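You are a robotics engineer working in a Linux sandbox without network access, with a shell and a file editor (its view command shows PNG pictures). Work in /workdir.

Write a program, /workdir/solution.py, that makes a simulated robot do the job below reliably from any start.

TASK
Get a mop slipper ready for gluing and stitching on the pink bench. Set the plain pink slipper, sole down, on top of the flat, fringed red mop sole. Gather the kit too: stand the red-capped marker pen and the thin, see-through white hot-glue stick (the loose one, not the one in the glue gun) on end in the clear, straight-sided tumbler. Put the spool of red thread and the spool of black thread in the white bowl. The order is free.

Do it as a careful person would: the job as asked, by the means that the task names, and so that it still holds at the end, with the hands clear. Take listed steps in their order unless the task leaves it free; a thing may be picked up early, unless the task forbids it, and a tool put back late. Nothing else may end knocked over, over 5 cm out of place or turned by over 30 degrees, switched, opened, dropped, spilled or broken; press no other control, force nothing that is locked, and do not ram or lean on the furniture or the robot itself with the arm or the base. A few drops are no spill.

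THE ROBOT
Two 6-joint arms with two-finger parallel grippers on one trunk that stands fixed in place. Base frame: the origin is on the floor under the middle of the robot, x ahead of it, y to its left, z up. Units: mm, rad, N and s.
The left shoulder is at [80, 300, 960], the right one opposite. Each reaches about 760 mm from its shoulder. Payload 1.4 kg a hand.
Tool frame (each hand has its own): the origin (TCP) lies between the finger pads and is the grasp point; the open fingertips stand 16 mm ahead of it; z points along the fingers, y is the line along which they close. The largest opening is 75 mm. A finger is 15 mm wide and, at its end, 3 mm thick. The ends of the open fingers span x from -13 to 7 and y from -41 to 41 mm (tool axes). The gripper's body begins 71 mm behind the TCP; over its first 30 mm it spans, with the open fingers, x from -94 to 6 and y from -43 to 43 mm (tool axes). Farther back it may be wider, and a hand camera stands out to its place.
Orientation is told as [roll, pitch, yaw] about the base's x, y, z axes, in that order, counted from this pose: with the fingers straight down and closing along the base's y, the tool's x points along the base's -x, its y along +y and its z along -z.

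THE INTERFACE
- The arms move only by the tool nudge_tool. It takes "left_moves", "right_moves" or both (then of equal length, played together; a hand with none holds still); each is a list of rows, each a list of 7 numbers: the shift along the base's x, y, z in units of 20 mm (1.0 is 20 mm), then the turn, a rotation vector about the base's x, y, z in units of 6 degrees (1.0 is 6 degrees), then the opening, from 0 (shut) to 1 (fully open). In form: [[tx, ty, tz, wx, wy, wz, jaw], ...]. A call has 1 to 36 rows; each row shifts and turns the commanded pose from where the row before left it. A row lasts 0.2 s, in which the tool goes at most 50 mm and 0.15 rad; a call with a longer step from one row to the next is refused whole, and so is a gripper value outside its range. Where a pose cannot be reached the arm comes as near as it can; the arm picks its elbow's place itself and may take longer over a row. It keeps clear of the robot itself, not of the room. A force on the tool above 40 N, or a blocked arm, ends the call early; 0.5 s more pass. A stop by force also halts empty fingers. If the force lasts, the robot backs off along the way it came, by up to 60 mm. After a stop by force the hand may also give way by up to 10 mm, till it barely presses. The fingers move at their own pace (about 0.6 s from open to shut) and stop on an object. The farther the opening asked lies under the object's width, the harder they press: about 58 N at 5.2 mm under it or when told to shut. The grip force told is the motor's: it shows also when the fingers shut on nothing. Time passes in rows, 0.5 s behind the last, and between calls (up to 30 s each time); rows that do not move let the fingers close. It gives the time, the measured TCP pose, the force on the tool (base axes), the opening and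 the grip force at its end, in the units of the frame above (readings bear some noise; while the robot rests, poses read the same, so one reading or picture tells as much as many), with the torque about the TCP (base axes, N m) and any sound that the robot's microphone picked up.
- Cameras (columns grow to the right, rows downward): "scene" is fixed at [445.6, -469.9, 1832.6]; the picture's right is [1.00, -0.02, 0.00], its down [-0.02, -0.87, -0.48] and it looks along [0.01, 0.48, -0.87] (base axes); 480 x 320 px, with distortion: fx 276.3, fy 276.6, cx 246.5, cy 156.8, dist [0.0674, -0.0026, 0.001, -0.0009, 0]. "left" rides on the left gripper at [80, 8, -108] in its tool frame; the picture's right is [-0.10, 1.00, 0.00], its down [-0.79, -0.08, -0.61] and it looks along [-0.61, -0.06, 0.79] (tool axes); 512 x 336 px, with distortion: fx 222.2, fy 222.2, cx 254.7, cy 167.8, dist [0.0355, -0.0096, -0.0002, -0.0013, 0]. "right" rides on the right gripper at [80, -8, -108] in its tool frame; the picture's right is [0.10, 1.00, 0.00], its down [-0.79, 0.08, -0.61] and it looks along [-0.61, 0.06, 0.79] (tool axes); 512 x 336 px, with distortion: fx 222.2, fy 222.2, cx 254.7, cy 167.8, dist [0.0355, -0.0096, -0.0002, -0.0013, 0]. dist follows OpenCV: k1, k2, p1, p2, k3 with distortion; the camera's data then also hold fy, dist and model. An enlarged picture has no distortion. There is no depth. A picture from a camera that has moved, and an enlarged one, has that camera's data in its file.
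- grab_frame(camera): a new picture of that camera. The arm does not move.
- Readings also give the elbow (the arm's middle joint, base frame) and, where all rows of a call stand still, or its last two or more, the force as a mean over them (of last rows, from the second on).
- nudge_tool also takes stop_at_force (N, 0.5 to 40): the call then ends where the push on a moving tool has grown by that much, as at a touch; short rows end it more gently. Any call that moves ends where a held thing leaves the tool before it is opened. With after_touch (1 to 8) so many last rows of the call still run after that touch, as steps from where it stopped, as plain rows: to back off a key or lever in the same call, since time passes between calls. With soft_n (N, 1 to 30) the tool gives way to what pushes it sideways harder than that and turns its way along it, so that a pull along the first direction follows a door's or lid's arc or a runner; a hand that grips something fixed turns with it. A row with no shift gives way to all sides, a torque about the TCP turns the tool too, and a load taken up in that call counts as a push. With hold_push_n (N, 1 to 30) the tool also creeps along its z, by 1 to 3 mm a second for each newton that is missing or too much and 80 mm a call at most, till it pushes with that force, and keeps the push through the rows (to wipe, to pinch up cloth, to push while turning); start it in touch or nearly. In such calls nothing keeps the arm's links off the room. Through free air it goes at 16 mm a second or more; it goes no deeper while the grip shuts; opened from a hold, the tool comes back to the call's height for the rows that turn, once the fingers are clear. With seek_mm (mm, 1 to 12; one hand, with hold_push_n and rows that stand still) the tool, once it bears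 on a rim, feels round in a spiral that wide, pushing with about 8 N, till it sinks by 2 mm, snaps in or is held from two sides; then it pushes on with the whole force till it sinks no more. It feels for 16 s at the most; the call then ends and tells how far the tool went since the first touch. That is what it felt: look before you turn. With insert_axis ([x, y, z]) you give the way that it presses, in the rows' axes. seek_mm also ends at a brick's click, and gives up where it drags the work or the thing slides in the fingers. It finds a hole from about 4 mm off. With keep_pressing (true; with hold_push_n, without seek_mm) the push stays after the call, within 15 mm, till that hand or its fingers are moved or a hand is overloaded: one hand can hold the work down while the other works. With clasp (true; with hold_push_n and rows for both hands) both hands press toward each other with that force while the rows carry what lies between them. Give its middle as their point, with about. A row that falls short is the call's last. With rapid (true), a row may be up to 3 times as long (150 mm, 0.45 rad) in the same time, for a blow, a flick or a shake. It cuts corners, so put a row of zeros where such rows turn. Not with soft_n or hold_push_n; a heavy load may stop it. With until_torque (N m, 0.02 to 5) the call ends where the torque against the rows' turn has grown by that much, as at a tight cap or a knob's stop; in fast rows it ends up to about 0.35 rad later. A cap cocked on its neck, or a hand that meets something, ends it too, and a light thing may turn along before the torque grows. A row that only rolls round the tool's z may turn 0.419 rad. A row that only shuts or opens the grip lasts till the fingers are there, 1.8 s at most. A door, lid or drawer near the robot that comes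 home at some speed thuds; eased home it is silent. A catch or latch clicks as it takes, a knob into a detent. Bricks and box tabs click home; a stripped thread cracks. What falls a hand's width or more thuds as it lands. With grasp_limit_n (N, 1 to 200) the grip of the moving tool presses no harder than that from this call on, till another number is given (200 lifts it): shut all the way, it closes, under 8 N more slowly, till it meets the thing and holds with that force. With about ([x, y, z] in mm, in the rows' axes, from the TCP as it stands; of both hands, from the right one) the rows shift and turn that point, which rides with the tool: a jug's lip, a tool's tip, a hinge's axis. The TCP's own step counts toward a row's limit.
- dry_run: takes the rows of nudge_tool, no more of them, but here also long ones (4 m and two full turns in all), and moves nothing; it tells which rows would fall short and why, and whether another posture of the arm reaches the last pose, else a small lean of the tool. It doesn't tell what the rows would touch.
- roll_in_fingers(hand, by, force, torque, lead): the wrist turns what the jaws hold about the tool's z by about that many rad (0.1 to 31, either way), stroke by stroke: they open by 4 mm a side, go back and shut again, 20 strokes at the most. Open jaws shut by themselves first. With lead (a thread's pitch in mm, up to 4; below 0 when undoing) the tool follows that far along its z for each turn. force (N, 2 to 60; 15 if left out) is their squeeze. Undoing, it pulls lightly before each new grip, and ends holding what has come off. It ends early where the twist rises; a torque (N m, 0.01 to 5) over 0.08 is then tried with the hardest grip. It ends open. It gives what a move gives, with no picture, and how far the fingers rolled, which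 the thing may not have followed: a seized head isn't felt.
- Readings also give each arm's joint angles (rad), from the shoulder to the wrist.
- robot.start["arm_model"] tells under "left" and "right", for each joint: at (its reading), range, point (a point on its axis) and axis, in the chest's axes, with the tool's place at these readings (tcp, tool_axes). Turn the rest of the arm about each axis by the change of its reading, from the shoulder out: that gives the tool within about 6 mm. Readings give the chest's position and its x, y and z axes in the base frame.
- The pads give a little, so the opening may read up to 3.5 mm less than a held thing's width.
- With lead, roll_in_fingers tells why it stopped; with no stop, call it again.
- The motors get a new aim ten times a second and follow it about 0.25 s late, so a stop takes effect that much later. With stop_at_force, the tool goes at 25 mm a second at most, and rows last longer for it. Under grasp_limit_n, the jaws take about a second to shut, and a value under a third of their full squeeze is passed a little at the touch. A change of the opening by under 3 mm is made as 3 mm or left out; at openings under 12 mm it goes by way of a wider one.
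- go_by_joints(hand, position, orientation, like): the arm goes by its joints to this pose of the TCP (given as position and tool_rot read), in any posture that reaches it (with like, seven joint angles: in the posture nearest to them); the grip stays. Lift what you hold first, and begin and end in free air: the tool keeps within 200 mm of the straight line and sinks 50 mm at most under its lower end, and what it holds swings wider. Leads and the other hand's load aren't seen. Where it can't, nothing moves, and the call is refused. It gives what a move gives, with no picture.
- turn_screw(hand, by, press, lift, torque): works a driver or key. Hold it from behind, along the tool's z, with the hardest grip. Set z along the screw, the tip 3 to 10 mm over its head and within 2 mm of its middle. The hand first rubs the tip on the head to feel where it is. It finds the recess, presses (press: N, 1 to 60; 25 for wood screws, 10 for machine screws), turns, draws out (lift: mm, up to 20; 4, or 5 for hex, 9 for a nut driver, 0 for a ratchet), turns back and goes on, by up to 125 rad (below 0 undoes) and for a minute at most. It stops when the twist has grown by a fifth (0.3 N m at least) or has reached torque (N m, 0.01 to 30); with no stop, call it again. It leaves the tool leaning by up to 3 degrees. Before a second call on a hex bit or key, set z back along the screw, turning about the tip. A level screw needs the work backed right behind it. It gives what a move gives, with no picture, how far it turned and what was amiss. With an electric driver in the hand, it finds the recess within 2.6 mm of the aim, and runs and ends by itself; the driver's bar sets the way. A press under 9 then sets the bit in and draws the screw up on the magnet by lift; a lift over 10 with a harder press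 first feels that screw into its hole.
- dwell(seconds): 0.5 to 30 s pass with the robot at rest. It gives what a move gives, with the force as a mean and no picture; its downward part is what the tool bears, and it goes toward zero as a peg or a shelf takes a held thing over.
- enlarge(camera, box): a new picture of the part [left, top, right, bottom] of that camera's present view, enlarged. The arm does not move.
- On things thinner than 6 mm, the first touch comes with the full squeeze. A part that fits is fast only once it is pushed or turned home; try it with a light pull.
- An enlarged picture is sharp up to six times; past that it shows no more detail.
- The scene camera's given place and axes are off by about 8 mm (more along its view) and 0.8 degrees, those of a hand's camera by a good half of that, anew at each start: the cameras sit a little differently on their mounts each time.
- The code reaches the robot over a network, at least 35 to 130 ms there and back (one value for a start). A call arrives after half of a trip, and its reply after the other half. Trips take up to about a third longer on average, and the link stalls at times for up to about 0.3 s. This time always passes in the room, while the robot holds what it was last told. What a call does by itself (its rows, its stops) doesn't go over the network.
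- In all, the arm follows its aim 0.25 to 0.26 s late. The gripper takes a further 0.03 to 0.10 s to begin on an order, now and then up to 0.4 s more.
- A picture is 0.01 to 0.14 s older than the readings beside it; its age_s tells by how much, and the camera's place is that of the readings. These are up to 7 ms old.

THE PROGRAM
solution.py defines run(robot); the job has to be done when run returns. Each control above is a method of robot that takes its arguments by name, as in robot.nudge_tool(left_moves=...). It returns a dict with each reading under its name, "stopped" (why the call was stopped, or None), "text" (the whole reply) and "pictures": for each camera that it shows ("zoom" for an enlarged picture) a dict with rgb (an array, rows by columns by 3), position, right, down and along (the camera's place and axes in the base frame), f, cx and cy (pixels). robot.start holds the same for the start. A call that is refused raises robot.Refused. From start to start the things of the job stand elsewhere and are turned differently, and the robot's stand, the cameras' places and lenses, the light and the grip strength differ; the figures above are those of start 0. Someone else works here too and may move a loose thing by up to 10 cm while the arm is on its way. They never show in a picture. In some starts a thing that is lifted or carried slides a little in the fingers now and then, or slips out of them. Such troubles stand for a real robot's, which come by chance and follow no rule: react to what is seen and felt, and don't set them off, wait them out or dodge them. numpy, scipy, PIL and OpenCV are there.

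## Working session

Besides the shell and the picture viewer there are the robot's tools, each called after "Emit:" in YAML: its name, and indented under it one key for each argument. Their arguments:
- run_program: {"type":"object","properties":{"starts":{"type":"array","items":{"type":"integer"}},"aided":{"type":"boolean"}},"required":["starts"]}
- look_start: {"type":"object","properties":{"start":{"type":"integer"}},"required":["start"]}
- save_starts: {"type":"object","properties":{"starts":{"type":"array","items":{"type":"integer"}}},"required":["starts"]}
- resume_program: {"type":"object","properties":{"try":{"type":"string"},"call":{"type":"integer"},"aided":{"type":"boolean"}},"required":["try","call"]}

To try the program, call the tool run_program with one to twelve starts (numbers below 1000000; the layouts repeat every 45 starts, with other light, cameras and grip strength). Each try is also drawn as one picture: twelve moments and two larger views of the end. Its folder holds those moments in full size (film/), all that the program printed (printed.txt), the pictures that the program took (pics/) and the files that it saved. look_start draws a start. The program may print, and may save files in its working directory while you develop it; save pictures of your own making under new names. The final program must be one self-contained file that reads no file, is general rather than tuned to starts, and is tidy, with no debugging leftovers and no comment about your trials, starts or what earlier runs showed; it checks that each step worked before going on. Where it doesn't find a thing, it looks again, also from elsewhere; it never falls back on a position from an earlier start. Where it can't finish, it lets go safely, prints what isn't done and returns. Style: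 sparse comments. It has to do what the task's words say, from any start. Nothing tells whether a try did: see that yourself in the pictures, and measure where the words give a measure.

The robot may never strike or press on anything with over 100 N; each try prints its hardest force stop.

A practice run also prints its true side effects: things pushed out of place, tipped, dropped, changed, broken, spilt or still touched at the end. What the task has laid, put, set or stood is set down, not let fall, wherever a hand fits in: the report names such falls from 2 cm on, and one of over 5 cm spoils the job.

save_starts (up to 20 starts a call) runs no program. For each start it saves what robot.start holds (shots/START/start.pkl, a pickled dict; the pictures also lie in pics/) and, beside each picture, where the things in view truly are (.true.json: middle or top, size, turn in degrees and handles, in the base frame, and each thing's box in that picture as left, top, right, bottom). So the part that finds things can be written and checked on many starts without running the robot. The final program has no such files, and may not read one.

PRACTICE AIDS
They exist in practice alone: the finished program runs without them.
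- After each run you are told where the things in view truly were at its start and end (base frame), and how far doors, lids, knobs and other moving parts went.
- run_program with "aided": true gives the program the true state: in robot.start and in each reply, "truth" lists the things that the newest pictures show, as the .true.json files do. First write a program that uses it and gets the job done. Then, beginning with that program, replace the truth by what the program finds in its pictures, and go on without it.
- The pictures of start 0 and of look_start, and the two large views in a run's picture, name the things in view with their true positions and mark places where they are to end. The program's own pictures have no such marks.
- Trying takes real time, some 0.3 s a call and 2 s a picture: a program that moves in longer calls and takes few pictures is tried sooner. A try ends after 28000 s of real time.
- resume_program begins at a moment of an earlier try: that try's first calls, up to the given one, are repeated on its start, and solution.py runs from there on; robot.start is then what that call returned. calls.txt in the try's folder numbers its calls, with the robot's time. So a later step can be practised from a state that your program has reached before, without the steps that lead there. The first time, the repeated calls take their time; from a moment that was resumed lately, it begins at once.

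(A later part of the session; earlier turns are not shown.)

```bash
cd /workdir && ls && wc -l src/* && cat src/a_geom.py && cat src/d_arm.py
```

```text
dev
pics
runs
shots
solution.py
src
src_bak1
start0
  137 src/a_geom.py
  182 src/b_shapes.py
  463 src/c_vision.py
  350 src/d_arm.py
  312 src/e_job.py
 1444 total
"""Sets the slipper on the mop sole, the spools in the bowl, and the marker and glue stick in the tumbler."""
from collections import namedtuple
from functools import lru_cache
from itertools import product

import cv2
import numpy as np
from scipy.spatial import cKDTree
from scipy.spatial.transform import Rotation

BENCH = 800.0
X, Y, Z = np.eye(3)
SIDE = {'left': 1, 'right': -1}
GOALS = {'slipper': 'mop sole', 'red spool': 'bowl', 'black spool': 'bowl', 'glue stick': 'tumbler', 'marker': 'tumbler'}
rad = np.radians
norm = np.linalg.norm


# ---------------------------------------------------------------- geometry and kinematics

def unit(v):
    return v / np.maximum(norm(v, axis=-1, keepdims=True), 1e-9)


def turn(axis, angle=1.0):
    v = np.asarray(angle, float)[..., None] * axis
    return Rotation.from_rotvec(v.reshape(-1, 3)).as_matrix().reshape(v.shape + (3,))


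def rotvec(R):
    return Rotation.from_matrix(R).as_rotvec()


def pose(p=(0, 0, 0), R=np.eye(3)):
    p = np.asarray(p, float)
    T = np.zeros(np.broadcast_shapes(p.shape[:-1], R.shape[:-2]) + (4, 4))
    T[..., :3, :3], T[..., :3, 3], T[..., 3, 3] = R, p, 1
    return T


def inv(T):
    R = np.swapaxes(T[..., :3, :3], -1, -2)
    return pose(-(R @ T[..., :3, 3:])[..., 0], R)


def apply(T, points):
    return points @ np.swapaxes(T[..., :3, :3], -1, -2) + T[..., None, :3, 3]


def shifted(T, by):
    return pose(T[..., :3, 3] + by, T[..., :3, :3])


def twisted(T, twist):
    return pose(T[..., :3, 3] + twist[..., :3], turn(twist[..., 3:]) @ T[..., :3, :3])


def about(poses, point, R):
    return pose(point + (R @ (poses[..., :3, 3] - point)[..., None])[..., 0], R @ poses[..., :3, :3])


def aligned(a, b):
    """The shortest turns that take the unit vector a to the unit vectors b."""
    axis = np.cross(a, b)
    return turn(unit(axis + 1e-9 * X), np.arctan2(norm(axis, axis=-1), b @ a))


def on_bench(x, y, yaw):
    return pose((x, y, BENCH), turn(Z, yaw))


def twist_between(A, B):
    return np.r_[B[:3, 3] - A[:3, 3], rotvec(B[:3, :3] @ A[:3, :3].T)]


def grid(*axes):
    return np.array(list(product(*axes)), float).T


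def pointing(azimuth, pitch, roll=0.0):
    """Tool axes with the fingers leaning from straight down toward an azimuth."""
    return turn(Z, azimuth) @ turn(Y, np.pi - pitch) @ turn(Z, roll)


UPPER, FORE, LINK = 264.0, 252.3, 73.8
WRIST = np.array([-43.3, 0, -166.7])


def base(hand):
    return np.array([60.0, 300 * SIDE[hand], 960])


def skeleton(hand, q):
    """The elbow and the two wrist joints for joint angles q."""
    slope = np.cumsum(q[..., 1:4], -1)
    out = 20 + np.cumsum(np.sin(slope) * [UPPER, FORE, LINK], -1)
    up = np.cumsum(np.cos(slope) * [UPPER, FORE, LINK], -1)
    return base(hand) + np.stack([out * np.cos(q[..., :1]), out * np.sin(q[..., :1]), up], -1)


def fk(hand, q):
    R = turn(Z, q[..., 0]) @ turn(Y, q[..., 1:4].sum(-1)) @ turn(X, q[..., 4]) @ turn(Z, q[..., 5])
    return pose(skeleton(hand, q)[..., 2, :] - R @ WRIST, R)


def ik(hand, T):
    """Joint angles for a tool pose, and the reach left over in mm."""
    W = T[..., :3, 3] + T[..., :3, :3] @ WRIST - base(hand)
    azimuth = np.arctan2(W[..., 1], W[..., 0])
    M = turn(Z, -azimuth) @ T[..., :3, :3]
    slope = np.arctan2(M[..., 0, 2], M[..., 2, 2]) % (2 * np.pi)
    out = np.hypot(W[..., 0], W[..., 1]) - 20 - LINK * np.sin(slope)
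    up = W[..., 2] - LINK * np.cos(slope)
    span = np.hypot(out, up)
    bend = np.arccos(np.clip((span ** 2 - UPPER ** 2 - FORE ** 2) / (2 * UPPER * FORE), -1, 1))
    shoulder = np.arctan2(out, up) - np.arctan2(FORE * np.sin(bend), UPPER + FORE * np.cos(bend))
    q = np.stack([azimuth, shoulder, bend, slope - shoulder - bend, -np.arcsin(np.clip(M[..., 1, 2], -1, 1)),
                  np.arctan2(M[..., 1, 0], M[..., 1, 1])], -1)
    return q, UPPER + FORE - span


def sag(q):
    """How far the links bend under their own weight, as joint angles."""
    upper, hand, none = q[..., 1], q[..., 1:4].sum(-1), 0 * q[..., 0]
    return rad(np.stack([none, .28 * np.sin(upper) + .06 * np.sin(hand), none, .42 * np.sin(hand),
                         .55 * np.cos(hand) * np.sin(q[..., 4]), none], -1))


def joint_margin(q):
    return np.min(np.minimum(q - [-1.2, -1.2, -1.0, -1.29, -1.4, -2.05], [1.2, 2.0, 2.7, 1.77, 1.4, 2.05] - q), -1)


def read_pose(reply, hand):
    R = Rotation.from_euler('xyz', reply[hand + '_tool_rot']).as_matrix()
    return pose(reply[hand + '_position'], R @ np.diag([-1.0, 1, -1]))


# ---------------------------------------------------------------- moving

class Setback(Exception):
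    """A step did not go as planned."""


class Arm:
    """Moves the fingers to true poses, allowing for the joints' friction and play."""
    FRICTION = rad([.19, .52, .42, .36, .3, .28])
    PLAY = rad([.14, .05, .05, .05, .05, .05])
    WIDEST = 75.0

    def __init__(self, robot, hand, world):
        self.robot, self.hand, self.world = robot, hand, world
        self.reading = self.aim = self.q = ik(hand, read_pose(robot.start, hand))[0]
        self.gap = robot.start[hand + '_finger_gap']
        self.jaw = self.WIDEST
        self.held = self.grip = None    # the thing in the fingers, and its pose in the tool's axes

    @property
    def tool(self):
        return self.world.tool(self.hand, self.q)

    def send(self, rows, **options):
        for part in np.array_split(rows, -(-len(rows) // 36)):
            moves = np.c_[part, np.full(len(part), self.jaw / self.WIDEST)].tolist()
            reply = self.robot.nudge_tool(**{self.hand + '_moves': moves}, **options)
            self.reading = ik(self.hand, read_pose(reply, self.hand))[0]
            self.q = np.clip(self.q, self.reading - self.PLAY, self.reading + self.PLAY)
            self.gap = reply[self.hand + '_finger_gap']
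            lost = self.held and (self.gap < 2.5 or 'left the tool' in str(reply['stopped']))
            if lost:
                self.world.x[self.held.slot][:2] = self.tool[:2, 3]
                self.held = None
            if reply['stopped']:
                self.aim = self.reading
            if reply['stopped'] or lost:
                raise Setback(reply['stopped'] or 'the fingers are empty')

    def follow(self, path, touching=False):
        """Plays a list of joint vectors, one a row."""
        lead, last, aims = self.aim - self.reading, self.q, [self.aim]
        full = self.FRICTION + self.PLAY
        lead = lead + self.reading - self.q
        for q in path:
            lead = np.clip(lead + 4 * (q - last), np.minimum(lead, -full), np.maximum(lead, full))
            aims.append(q + lead)
            last = q
        poses = fk(self.hand, np.array(aims))
        steps = np.array([twist_between(a, b) for a, b in zip(poses, poses[1:])] + [np.zeros(6)])
        splits = np.ceil(np.maximum(norm(steps[:, :3], axis=1) / 48, norm(steps[:, 3:], axis=1) / .145) + 1e-9)
        self.aim = aims[-1]
        self.send(np.repeat(steps / splits[:, None], splits.astype(int), 0) / np.repeat([20, rad(6)], 3))
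        if not touching:
            self.aim = np.clip(self.aim, self.reading - 1.8 * self.FRICTION, self.reading + 1.8 * self.FRICTION)

    @staticmethod
    def timing(A, B, pace):
        twist = twist_between(A, B)
        rows = int(1.5 * max(norm(twist[:3]), 330 * norm(twist[3:])) / pace) + 1
        t = np.arange(1, rows + 1)[:, None] / rows
        return t * t * (3 - 2 * t), twist

    def line(self, A, B, pace):
        share, twist = self.timing(A, B, pace)
        return self.world.joints(self.hand, twisted(A, share * twist))[0]

    def swing(self, A, B, pace):
        a, b = self.world.joints(self.hand, np.array([A, B]))[0]
        return a + self.timing(A, B, pace)[0] * (b - a)

    def go(self, T, pace=14, within=None, touching=False):
        """Goes straight to a pose; with `within`, corrects until the fingers are that near."""
        self.follow(self.line(self.tool, T, pace), touching)
        for limit in (22, 13, 11, 9) if within else ():
            miss = norm(self.tool[:3, 3] - T[:3, 3])
            if miss < within:
                break
            if miss > limit:
                self.aim = self.reading
                raise Setback('something is in the way')
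            self.follow(self.line(self.tool, T, pace), touching)

    def set_jaw(self, gap, **options):
        self.jaw = min(gap, self.WIDEST)
        self.send(np.zeros((2, 6)), **options)


# ---------------------------------------------------------------- planning

Move = namedtuple('Move', 'cost pose entry gap')


def gripper_distance(points, gap):
    x, y, z = points[..., 0], np.abs(points[..., 1]), points[..., 2]
    back, out = 16 - z, y - gap / 2
    finger = np.maximum.reduce([-back, back - 88, x - 7, .83 * (-7 - .66 * back - x), -out, .95 * (out - 3 - .31 * back)])
    body = np.maximum.reduce([x - 8, -94 - x, y - 48, z + 58, -101 - z])
    wrist = np.sqrt((x + 43) ** 2 + y * y + (z - np.clip(z, -260, -100)) ** 2) - 38
    off_rod = np.maximum(y - 6, 0) ** 2 + (z + 110) ** 2
    rod = np.sqrt((x - np.clip(x, 0, 80)) ** 2 + off_rod) - 7
    camera = np.sqrt((x - 80) ** 2 + off_rod) - 20
    return np.minimum.reduce([finger, body, wrist, rod, camera])


def gripper_floor(poses, gap):
    """Height above the bench of the gripper's lowest point, the fingertips apart."""
    return np.min([apply(poses, points[points[:, 2] < 0])[..., 2].min(-1) - padding
                   for points, padding in gripper_parts(gap)], 0) - BENCH


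def clearance(poses, gap, obstacles):
    clear = gripper_floor(poses, gap) + 3
    if len(poses) and len(obstacles):
        middle = poses[:, :3, 3].mean(0)
        near = np.float32(obstacles[norm(obstacles - middle, axis=1) < 230 + np.ptp(poses[:, :3, 3], axis=0).max()])
        for k in range(0, len(poses) if len(near) else 0, 100):
            local = apply(np.float32(inv(poses[k:k + 100])), near)
            clear[k:k + 100] = np.minimum(clear[k:k + 100], gripper_distance(local, gap).min(1))
    return clear


def shortfall(value, wanted, scale, least):
    """A cost that grows as a margin falls under what is wanted, and is infinite under the least."""
    return np.where(value < least, np.inf, (np.maximum(wanted - value, 0) / scale) ** 2)


def bearing(hand, point):
    return np.arctan2(*(point - base(hand))[1::-1])


class Planner:
    """Chooses poses of the fingers that the arm can reach with the gripper clear of everything."""

    def __init__(self, world):
        self.world = world

    def obstacles(self, but=()):
        clouds = [apply(self.world.place(t), t.shape.cloud) for t in self.world.known(but)]
        return np.vstack(clouds + [self.world.contents(t) for t in self.world.known(but)] + [np.zeros((0, 3))])

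    def strain(self, hand, poses):
        q, spare = self.world.joints(hand, poses)
        return shortfall(spare, 14, 9, .3) + shortfall(joint_margin(q), .15, .1, .015)

    def raised(self, hand, T, height):
        """The pose above T, leant outward as far as the arm needs to get there."""
        T = shifted(T, height * Z)
        lean = rad(np.arange(0, 70, 2))
        poses = about(T, T[:3, 3], turn(turn(Z, bearing(hand, T[:3, 3])) @ -Y, lean))
        return poses[np.argmin(np.minimum(self.strain(hand, poses), 1e3) + 25 * lean)]

    def ranked(self, hand, poses, cost, gaps, obstacles, count=1, way=Z, lifts=(0, 22, 50)):
        """The cheapest poses that can be reached, and left along `way`, with the gripper clear."""
        cost = cost + self.strain(hand, poses)
        way = np.broadcast_to(way, (len(poses), 3))
        order = np.argsort(cost)[:np.isfinite(cost).sum()]
        moves = []
        for part in np.array_split(order, len(order) // 150 + 1):
            if not len(part) or (len(moves) >= count and moves[count - 1][0] < cost[part[0]]):
                break
            for gap in gaps:
                k, clear = part, np.full(len(part), np.inf)
                for lift in lifts:
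                    clear = np.minimum(clear, clearance(shifted(poses[k], lift * way[k]), gap, obstacles))
                    k, clear = k[clear > .5], clear[clear > .5]
                tight = shortfall(clear, 12, 3.5, 0) + shortfall(clear, 4, 1, 0)
                moves += [(c, i, gap) for c, i in zip(cost[k] + tight, k)]
            moves.sort()
        return [Move(c, poses[i], way[i], gap) for c, i, gap in moves[:count]]

    def grasps(self, arm, thing, count, ends=(0,)):
        """Ways to take a thing; a pen is taken at one of `ends`, in mm from its middle."""
        shape, place = thing.shape, self.world.place(thing)
        obstacles = self.obstacles()
        if isinstance(shape, Lathe) and not shape.lying:
            swing, pitch, roll, height, depth = grid(
                rad(np.r_[-120:-30:15, -30:31:10, 45:121:15]), rad(np.r_[-12:48:6, 48:78:3]),
                rad([0, -16, 16, -30, 30, -43, 43, -55, 55]), (28, 36), (4, 9, 13))
            R = pointing(bearing(arm.hand, place[:3, 3]) + swing, pitch, roll)
            poses = pose(place[:3, 3] + height[:, None] * Z - depth[:, None] * R[:, :, 2], R)
            cost = .5 * swing ** 2 + (pitch - .35) ** 2 + 14 * roll ** 2 + .3 * (height > 30) + ((depth - 4) / 3.5) ** 2
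            cost = cost + shortfall(height + (16 - depth) * R[:, 2, 2] - 34 * np.abs(R[:, 2, 1]), 10, 3, 5)
            gaps = (64, 48)
        else:
            if isinstance(shape, Convex):
                # The slipper has upright sides only at the back of its vamp.
                middle, tips, gaps = shape.rest + 40, shape.rest + 33, (75,)
                ends, tilts, skews = (-14, -3), (0, -6, 6), (0, -8, 8)
                obstacles = self.obstacles([thing])
            else:
                middle, tips, gaps = shape.radius, max(0, .45 * (shape.radius - 4)), 2 * shape.radius + np.array([28, 15])
                tilts, skews = np.array([0, -.5, .5, -1, 1]) * min(1.7 * shape.radius, 14), (0,)
            flip, pitch, tilt, skew, end = grid((0, np.pi), rad(np.arange(-36, 62, 4)), rad(tilts), rad(skews), ends)
            R = turn(X, tilt) @ pointing(flip + skew, pitch)
            anchor = np.c_[7 * np.clip(pitch / rad(30), -1, 1), 0 * pitch, 16 + 0 * pitch]
            height = tips + 7 * np.abs(np.sin(pitch)) - anchor[:, 0] * np.sin(pitch) + 8 * np.abs(tilt)
            point = np.c_[end, (middle - height) * np.tan(tilt), height]
            poses = place @ pose(point - (R @ anchor[..., None])[..., 0], R)
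            cost = 1.5 * pitch ** 2 + 1.5 * (tilt / np.max(rad(tilts))) ** 2 + 200 * skew ** 2
            if isinstance(shape, Convex):
                own = gripper_distance(apply(inv(poses), apply(place, shape.cloud)), 400).min(1)
                cost = cost + shortfall(own, 8, 4, -3) + (end - ends[0]) / 3
        if norm(arm.tool[:3, 3] - place[:3, 3]) < 190:
            cost = cost + np.minimum(6 * norm(rotvec(poses[:, :3, :3] @ arm.tool[:3, :3].T), axis=1), 1.5)
        return self.ranked(arm.hand, poses, cost, gaps, obstacles, count)

    def into_tumbler(self, hand, thing, grip):
        shape, tumbler = thing.shape, self.world.things['tumbler']
        centre, (floor, rim) = self.world.place(tumbler)[:3, 3], tumbler.shape.profile[1:]
        axis = grip[:3, 0]
        middle = apply(grip, shape.radius * Z)[0]
        axis = axis * np.sign(axis @ middle)
        foot = middle + shape.half * axis
        facing = bearing(hand, centre)
        lean, toward, spin = np.c_[grid((0,), (0,), rad(np.arange(0, 360, 12))),
                                   grid(rad([7, 14, 20]), rad(np.arange(0, 360, 45)), rad(np.arange(0, 360, 12)))]
        up = turn(Z, facing + toward) @ turn(Y, lean) @ Z
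        R = aligned(Z, up) @ turn(Z, spin) @ aligned(axis, -Z)
        # The first pen keeps to one side, and the second to where there is most room.
        sides = (turn(Z, facing + rad(np.arange(0, 360, 20))) @ -Y)[:, :2]
        inside = self.world.contents(tumbler)
        side = sides[cKDTree(inside[:, :2]).query(centre[:2] + 14 * sides)[0].argmax() if len(inside) else 0]
        poses, costs, ways = [], [], []
        for offset, drop in product((9, 4, 0), (1, 7, 13, 18, 28, 38)):
            run = (rim[1] - floor[1] - drop) * up[:, :2] / up[:, 2:]
            low = offset * side - run / 2
            room = np.minimum(floor[0] - norm(low, axis=1), rim[0] - 2 - norm(low + run, axis=1)) - shape.radius
            point = centre + np.c_[low, floor[1] + drop + shape.radius * np.sin(lean)]
            poses.append(pose(point - R @ foot, R))
            costs.append(shortfall(room, 12, 3.5, 3) + 8 * lean ** 2 + (drop / 20) ** 3 + (9 - offset) / 9)
            ways.append(up)
        poses, costs, ways = map(np.concatenate, (poses, costs, ways))
        costs = costs + self.strain(hand, shifted(poses, (rim[1] + 15) * ways))
        return self.ranked(hand, poses, costs, (2 * shape.radius + 13,), self.obstacles([thing]), 1, ways, (0, 30))

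    def into_bowl(self, hand, thing, grip):
        bowl = self.world.things['bowl']
        centre = self.world.place(bowl)[:3, 3]
        facing = bearing(hand, centre)
        swing, pitch, roll, toward, out = grid(rad([-90, -65, -40, -20, 0, 20, 40, 65, 90]), rad(np.arange(0, 78, 5.5)),
                                               rad([0, -22, 22, -44, 44]), rad(np.arange(0, 360, 45)), (17, 28, 40))
        R = pointing(facing + swing, pitch, roll)
        cloud = apply(grip, thing.shape.cloud[::5])
        spot = out[:, None] * (turn(Z, facing + toward) @ X)
        body = (cloud - cloud.mean(0)) @ np.swapaxes(R, 1, 2) + spot[:, None]
        spot[:, 2] = (np.interp(norm(body[..., :2], axis=2), *bowl.shape.profile.T) - body[..., 2]).max(1)
        poses = pose(centre + spot - R @ cloud.mean(0), R)
        tilt = np.arccos(np.minimum(np.abs((R @ grip[:3, :3] @ thing.shape.frame[:3, 2])[:, 2]), 1))
        cost = .3 * swing ** 2 + roll ** 2 + np.minimum(30 * tilt ** 2, 2) + tilt + ((out - 17) / 12) ** 2
        inside = self.world.contents(bowl)
        if len(inside):
            apart = cKDTree(inside[:, :2]).query((centre + spot)[:, :2])[0] - thing.shape.radius
            cost = cost + shortfall(apart, 5, 3, -99)
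        else:
            cost = cost + .5 * (1 - np.cos(toward))
        drops = np.array([-2, 5, 11, 18, 32])
        poses = shifted(poses, drops[:, None, None] * Z).reshape(-1, 4, 4)
        cost = (cost + ((drops[:, None] + 2) / 8) ** 2).ravel()
        return self.ranked(hand, poses, cost, (2 * thing.shape.radius + 10,), self.obstacles([thing]))

    def onto_mop(self, hand, thing, grip):
        place = self.world.place(self.world.things['mop sole'])
        flip, skew, tilt, pull = grid((0, np.pi), rad([0, -3, 3, -6, 6, -10, 10]), rad(np.arange(0, 19, 2)),
                                      (0, 6, 13, 21))
        facing = turn(Z, bearing(hand, place[:3, 3]))
        R = turn(facing @ -Y, tilt) @ place[:3, :3] @ turn(Z, flip + skew)
        lowest = (R @ slab(SLIPPER_OUTLINE, (thing.shape.rest,)).T)[:, 2].min(1)
        point = place[:3, 3] - pull[:, None] * (facing @ X) + (MOP_TOP + 1 - lowest)[:, None] * Z
        cost = 2 * (flip > 0) + (skew / rad(4)) ** 2 + (tilt / rad(4)) ** 2 + (pull / 5) ** 2
        return self.ranked(hand, pose(point, R) @ inv(grip), cost, (75,), self.obstacles([thing]))

    def onto_bench(self, hand, thing, grip):
        """Sets a held thing on a free part of the bench where it is easy to take again."""
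        x, y, yaw = grid(self.world.front + np.arange(0, 220, 25), np.arange(-450, 460, 25), rad(np.arange(0, 360, 20)))
        places = pose(np.c_[x, y, BENCH + 1 - thing.shape.rest + 0 * x], turn(Z, yaw))
        points = apply(places, thing.shape.cloud[::len(thing.shape.cloud) // 25])[..., :2]
        obstacles = self.obstacles([thing])
        room = cKDTree(obstacles[:, :2]).query(points)[0].min(1)
        goal = self.world.things[GOALS[thing.name]]
        out = places[:, :2, 3] - base('left' if self.world.x[goal.slot][1] > 0 else 'right')[:2]
        askew = np.sin(yaw - np.arctan2(out[:, 1], out[:, 0])) * (len(thing.shape.yaws) > 1)
        cost = (shortfall(room, 70, 18, 15) + shortfall(points[..., 0].min(1) - self.world.front, 15, 15, -25)
                + shortfall(-norm(out, axis=1), -540, 50, -9e3) + 4 * askew ** 2
                + norm(places[:, :2, 3] - self.world.x[thing.slot][:2], axis=1) / 150)
        gap = min(2 * thing.shape.radius + 15, Arm.WIDEST)
        return self.ranked(hand, places @ inv(grip), cost, (gap,), obstacles)

    def setting(self, hand, thing, grip, aside):
        """The best way to set a held thing in its place (or aside), or None."""
        way = {'bowl': self.into_bowl, 'tumbler': self.into_tumbler, 'mop sole': self.onto_mop}[GOALS[thing.name]]
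        return next(iter((self.onto_bench if aside else way)(hand, thing, grip)), None)

    def taking(self, arm, thing, aside):
        """The grasp that is best for both taking a thing and setting it in its place (or aside), or None."""
        if GOALS[thing.name] == 'tumbler':
            end = thing.shape.half - 1.4 * thing.shape.radius - 4
            grasps = [g for share in ((-1, -.5, 0, .5, 1) if aside else (-1, 1))
                      for g in self.grasps(arm, thing, 2 if aside else 14, (share * end,))]
        else:
            grasps = self.grasps(arm, thing, 3 if aside or GOALS[thing.name] == 'bowl' else 40)
        best = None
        for grasp in sorted(grasps, key=lambda g: g.cost):
            if best and grasp.cost >= best.cost:
                break
            grip = inv(grasp.pose) @ self.world.place(thing)
            setting = self.setting(arm.hand, thing, grip, aside)
            if setting and (not best or grasp.cost + setting.cost < best.cost):
                best = grasp._replace(cost=grasp.cost + setting.cost)
        return best

    def choose(self, arms, things):
        """The next (arm, thing, aside): the first easy one, else the least hard; None if nothing can be done."""
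        options = []
        for aside, thing in product((False, True), things):
            # The marker comes last, as it stands out of the tumbler.
            bias = 14 * aside + 4 * thing.tries * (1 + aside) + 18 * (thing.name == 'marker' and len(things) > 1)
            for arm in sorted(arms, key=lambda a: -SIDE[a.hand] * self.world.x[thing.slot][1]):
                if options and min(o[0] for o in options) < max(bias, 8):
                    break
                move = self.taking(arm, thing, aside)
                if move:
                    options.append((move.cost + bias, arm, thing, aside))
        return min(options, key=lambda o: o[0])[1:] if options else None

    def route(self, arm, goal):
        """Joint path to a pose: up, across above everything, and down."""
        obstacles = self.obstacles()
        best = None
        for height in np.arange(0, 180, 20):
            level = max(arm.tool[2, 3], goal[2, 3]) + height
            A, B = (self.raised(arm.hand, T, level - T[2, 3]) if level > T[2, 3] + 5 else T for T in (arm.tool, goal))
            poses = self.world.tool(arm.hand, arm.swing(A, B, 20))
            clear = clearance(poses, arm.gap, obstacles)
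            if arm.held:
                # What is held may pivot between the pads on the way.
                cloud = apply(pose(R=turn(Y, rad([-11, 0, 11]))) @ arm.grip, arm.held.shape.cloud[::3])
                load = apply(poses, cloud.reshape(-1, 3))
                clear = np.minimum(clear, load[..., 2].min(1) - BENCH)
                if len(obstacles):
                    clear = np.minimum(clear, cKDTree(obstacles).query(load, distance_upper_bound=40)[0].min(1) - 4)
            away = np.minimum(*(norm(poses[:, :3, 3] - T[:3, 3], axis=1) for T in (arm.tool, goal)))
            margin = (clear - np.minimum(3 + .3 * away, 16 if arm.held else 28)).min()
            if best is None or margin > best[0] + 1:
                best = (margin, np.vstack([arm.line(arm.tool, A, 22), arm.swing(A, B, 36), arm.line(B, goal, 22)]))
            if margin > 0:
                break
        return best[1]
```

```bash
cd /workdir && cat src/e_job.py
```

```text
# ---------------------------------------------------------------- the job

class Job:
    # Vantage points of the right hand (x, y, z, pitch, roll); the left hand's are mirrored.
    VANTAGES = [(400, -250, 995, 14, 0), (480, -170, 990, 27, 30), (490, -360, 990, 27, -35)]
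    FURTHER = [(480, -60, 990, 30, -20), (560, -250, 1000, 40, 60), (480, -450, 990, 30, 10), (330, -250, 990, 5, 0)]
    ENTRY = {'bowl': 66, 'tumbler': 115, 'mop sole': 45}

    def __init__(self, robot):
        self.robot = robot
        self.world = Map(robot.start)
        self.planner = Planner(self.world)
        self.arms = {hand: Arm(robot, hand, self.world) for hand in SIDE}
        self.items = [self.world.things[name] for name in GOALS]
        self.plain = {}

    def goal(self, thing):
        return self.world.things[GOALS[thing.name]]

    # ---- looking

    def view(self, camera, reply):
        view = View(next(iter(reply['pictures'].values())), camera)
        if camera in SIDE:
            view.joints = self.arms[camera].q
        view.pose = self.world.eye(view, self.world.x)
        for arm in self.arms.values():
            if arm.held and camera in (arm.hand, 'scene'):
                view.paint(view.robot, apply(arm.tool @ arm.grip, arm.held.shape.cloud), 5, 254)
            if camera == arm.hand:
                for points, _ in gripper_parts(arm.gap)[:3]:
                    view.paint(view.robot, apply(arm.tool, points), 3, 255)
            elif camera == 'scene':
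                for points, padding in gripper_parts(arm.gap):
                    view.paint(view.robot, apply(arm.tool, points), padding + 4, 255)
                joints = skeleton(arm.hand, arm.q)
                view.paint(view.robot, joints[:2], 55, 255)
                view.paint(view.robot, joints[1:], 75, 255)
        if camera not in self.plain:
            uv = view.project(grid(np.arange(520, 850, 15), np.arange(-450, 500, 15), (BENCH,)).T)
            uv = uv[view.inside(uv)]
            self.plain[camera] = np.median(view.sample(view.rgb, uv[view.sample(view.robot, uv) == 0]), 0)
        view.plain = self.plain[camera]
        return view

    def snap(self, camera):
        return self.view(camera, self.robot.grab_frame(camera=camera))

    def zoom(self, point, width, height=35):
        """The scene camera's enlarged view round a point over the bench."""
        wide = View(self.robot.start['pictures']['scene'], 'scene')
        wide.pose = self.world.eye(wide, self.world.x)
        point = np.r_[point[:2], BENCH + height]
        half = max(40, width / 2 * wide.scale(point)) * np.array([1, 2 / 3])
        middle = np.clip(wide.project(point[None])[0], half, wide.size - half)
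        return self.view('scene', self.robot.enlarge(camera='scene', box=np.r_[middle - half, middle + half].tolist()))

    def close_up(self, thing):
        return self.zoom(self.world.x[thing.slot], 640 if isinstance(thing.shape, Convex) else 480,
                         110 if thing.name == 'tumbler' else 35)

    def overview(self):
        return [self.zoom(np.array(p), 640) for p in product((540, 740), (-380, -120, 140, 410))]

    def locate(self, thing, views):
        """Searches round a thing's last place, and all over the bench once that has failed."""
        near = self.world.x[thing.slot].any() and (thing.searches < 2 or thing.stowed is not None)
        support, shape, place = self.world.search(thing, views, 280 if near else np.inf)
        if support > thing.proof:
            self.world.put(thing, shape, place, 8)

    def review(self, views, *targets):
        """Takes pictures into the map, and follows up the things that are not where they were."""
        seen = [self.world.fuse(view) for view in views]
        for thing in self.world.known():
            support, share = np.array([s.get(thing, (0, 0)) for s in seen]).T
            support, share = support @ share / max(share.sum(), 1e-6), share.sum()
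            if share < .35 or support > (.93 if thing in targets else .5):
                continue
            better, shape, place = self.world.search(thing, views, 140 if support < .7 else 25)
            if better > max(thing.proof, support + .03):
                self.world.put(thing, shape, place, 6)
                for view in views:
                    self.world.fuse(view)
            elif support < .3 and share > .6 and (thing in targets or not targets):
                thing.known = False

    def look_around(self):
        views = self.overview()
        self.review(views)
        for thing in self.world.things.values():
            if not thing.known and not thing.done and all(thing is not arm.held for arm in self.arms.values()):
                self.locate(thing, views)

    def vantage(self, arm, x, y, z, pitch, roll):
        point = np.array([x, -y * SIDE[arm.hand], z], float)
        T = pose(point, pointing(bearing(arm.hand, point), rad(pitch), -rad(roll) * SIDE[arm.hand]))
        self.travel(arm, T)
        return self.snap(arm.hand)

    def survey(self):
        for arm in self.arms.values():
            arm.go(shifted(arm.tool, [-60, 0, 80]), 30)
            self.park(arm)
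        self.snap('scene')
        views = self.overview()
        for thing in self.world.things.values():
            self.locate(thing, views)
        for view in views:
            self.world.fuse(view)
        for arm in self.arms.values():
            views = [self.vantage(arm, *v) for v in self.VANTAGES]
            self.world.fuse_fingertips(views, arm.gap)
            self.review(views)
            for thing in self.world.things.values():
                if not thing.known:
                    self.locate(thing, views)
            self.park(arm)

    def find(self, thing):
        """Looks for a thing with the arms out of the way, and then from each hand."""
        thing.searches += 1
        self.look_around()
        for arm in sorted(self.arms.values(), key=lambda a: -SIDE[a.hand] * self.world.x[thing.slot][1]):
            for vantage in self.VANTAGES + self.FURTHER:
                if thing.known or thing.done:
                    break
                view = self.vantage(arm, *vantage)
                self.review([view])
                self.locate(thing, [view])
                thing.done = thing in self.items and self.world.in_place(thing, view)
            self.park(arm)

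    def check(self, thing):
        """Sees whether a thing is where it belongs, or else where it is."""
        if not thing.known and thing.stowed is None:
            self.look_around()
        view = self.close_up(self.goal(thing))
        self.review([view], thing, self.goal(thing))
        thing.done = self.world.in_place(thing, view)

    # ---- handling

    def travel(self, arm, T):
        arm.follow(self.planner.route(arm, T))

    def park(self, arm):
        T = pose((235, 300 * SIDE[arm.hand], 975), pointing(0, 0))
        if norm(arm.tool[:3, 3] - T[:3, 3]) > 40:
            self.travel(arm, T)

    def rise(self, arm, height, pace=12):
        arm.go(self.planner.raised(arm.hand, arm.tool, height), pace)

    def look(self, arm, target):
        """Brings the target's place and a held pen's grip up to date."""
        views = [self.close_up(target)]
        if target.name != 'tumbler':
            views.insert(0, self.snap(arm.hand))
        self.review(views, target)
        if not target.known:
            raise Setback(f'the {target.name} has gone')
        if target.name == 'tumbler' and arm.tool[2, 3] > BENCH + 190:
            support, grip = self.world.in_hand(arm.held, arm.tool, arm.grip, views[0])
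            if support > .5:
                arm.grip = grip

    def last_look(self, arm, target, move):
        """The planned pose, corrected by a look from close by."""
        before = self.world.place(target)
        self.look(arm, target)
        after = self.world.place(target)
        if norm(after[:3, 3] - before[:3, 3]) > 10 or (after[:3, 0] @ before[:3, 0] < .98):
            raise Setback(f'the {target.name} has moved')
        return after @ inv(before) @ move.pose

    def approach(self, arm, target, plan, height):
        """Hovers over the planned pose until a fresh look at the target agrees with the plan."""
        for attempt in range(5):
            move = plan()
            if move is None:
                raise Setback(f'no way to reach the {target.name}')
            hover = self.planner.raised(arm.hand, shifted(move.pose, height * (move.entry - Z)), height)
            twist = twist_between(arm.tool, hover)
            if not arm.held and arm.jaw != move.gap:
                arm.set_jaw(move.gap)
            if attempt and norm(twist[:3]) < 30 and norm(twist[3:]) < .25:
                arm.go(hover, within=2)
                return move
            self.travel(arm, hover)
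            self.look(arm, target)
        raise Setback(f'the {target.name} does not keep its place')

    def take(self, arm, thing, aside):
        move = self.approach(arm, thing, lambda: self.planner.taking(arm, thing, aside), 70)
        above = thing.shape.cloud[:, 2].max() + BENCH + 6 - apply(move.pose, 16 * Z)[0, 2]
        arm.go(self.planner.raised(arm.hand, move.pose, above), within=2)
        T = self.last_look(arm, thing, move)
        arm.go(self.planner.raised(arm.hand, T, above), within=1.2)
        if thing.name == 'glue stick':
            arm.go(shifted(T, -4 * Z), 6, touching=True)
        else:
            arm.go(T, 7, within=2, touching=True)
        grip = inv(T) @ self.world.place(thing)
        self.world.loosen(thing, 8)
        arm.set_jaw(0, grasp_limit_n=30)
        if abs(arm.gap - 2 * thing.shape.radius + 1) > 4.5 if isinstance(thing.shape, Lathe) else arm.gap < 15:
            raise Setback(f'the fingers missed the {thing.name}')
        arm.held, arm.grip = thing, shifted(grip, (inv(arm.tool) @ T)[:3, 3] * [1, 0, 1])
        thing.known, thing.stowed = False, None
        self.rise(arm, 45, 10)

    def set_down(self, arm, thing, aside):
        def plan():
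            return self.planner.setting(arm.hand, thing, arm.grip, aside)

        goal = self.goal(thing)
        if aside:
            move = plan()
            if move is None:
                raise Setback(f'no room for the {thing.name}')
            self.travel(arm, self.planner.raised(arm.hand, move.pose, 45))
        elif goal.known:
            move = self.approach(arm, goal, plan, self.ENTRY[goal.name])
        else:
            raise Setback(f'the {goal.name} is not to be seen')
        arm.go(shifted(move.pose, 12 * move.entry), 12, within=1.5)
        arm.go(move.pose if aside else self.last_look(arm, goal, move), 5, within=3, touching=True)
        self.let_go(arm, move.gap, None if aside else goal)

    def let_go(self, arm, gap, goal=None):
        thing, place, arm.held = arm.held, arm.tool @ arm.grip, None
        if goal is None:
            self.world.put(thing, thing.shape if thing.shape.lying else SHAPES[thing.name][0], place, 8)
        elif goal.name == 'mop sole':
            self.world.put(thing, SHAPES[thing.name][1], place, 8)
        else:
            thing.stowed = shifted(place, -self.world.place(goal)[:3, 3])
        arm.set_jaw(gap)
        self.rise(arm, 65)

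    def deliver(self, arm, thing, aside):
        self.take(arm, thing, aside)
        lifted = arm.tool
        for attempt in range(4):
            try:
                return self.set_down(arm, thing, aside or attempt == 3)
            except Setback:
                if not arm.held:
                    raise
                self.rise(arm, max(20, lifted[2, 3] + 160 * (GOALS[thing.name] == 'tumbler') + 30 - arm.tool[2, 3]))
                self.travel(arm, lifted)
                self.look_around()
        arm.go(shifted(lifted, -45 * Z), 7, touching=True)
        self.let_go(arm, arm.gap + 14)

    def withdraw(self, arm):
        """Lets go where the hand is, if it is down among the things, and parks."""
        for _ in range(3):
            try:
                if arm.held:
                    low = apply(arm.tool @ arm.grip, arm.held.shape.cloud)[:, 2].min()
                    arm.go(shifted(arm.tool, (BENCH - low) * Z), 7, touching=True)
                    self.let_go(arm, arm.gap + 14)
                if arm.jaw == 0:
                    arm.set_jaw(arm.gap + 14)
                if arm.tool[2, 3] < BENCH + 80:
                    self.rise(arm, 50)
                return self.park(arm)
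            except Setback:
                continue

    def step(self):
        """Sees to one thing. False when nothing more can be done."""
        pending = [t for t in self.items if not t.done and t.tries < 7]
        wanted = [w for t in pending for w in (self.goal(t), t)]
        for thing in wanted:
            if not thing.known and not thing.done and not thing.searches:
                self.find(thing)
        choice = self.planner.choose(self.arms.values(), [t for t in pending if t.known and self.goal(t).known])
        if choice is None:
            missing = [t for t in wanted if not t.known and not t.done and t.searches < 2]
            for thing in missing[:1]:
                self.find(thing)
            return bool(missing)
        arm, thing, aside = choice
        thing.tries += 1
        try:
            self.deliver(arm, thing, aside)
        except Setback:
            pass
        self.withdraw(arm)
        self.check(thing)
        return True

    def work(self):
        self.survey()
        for _ in range(40):
            try:
                if not self.step():
                    break
            except (Setback, self.robot.Refused):
                for arm in self.arms.values():
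                    self.withdraw(arm)


def run(robot):
    job = Job(robot)
    job.work()
    for thing in job.items:
        if not thing.done:
            print(f'Not done: the {thing.name} is not in its place ({GOALS[thing.name]}).')
```

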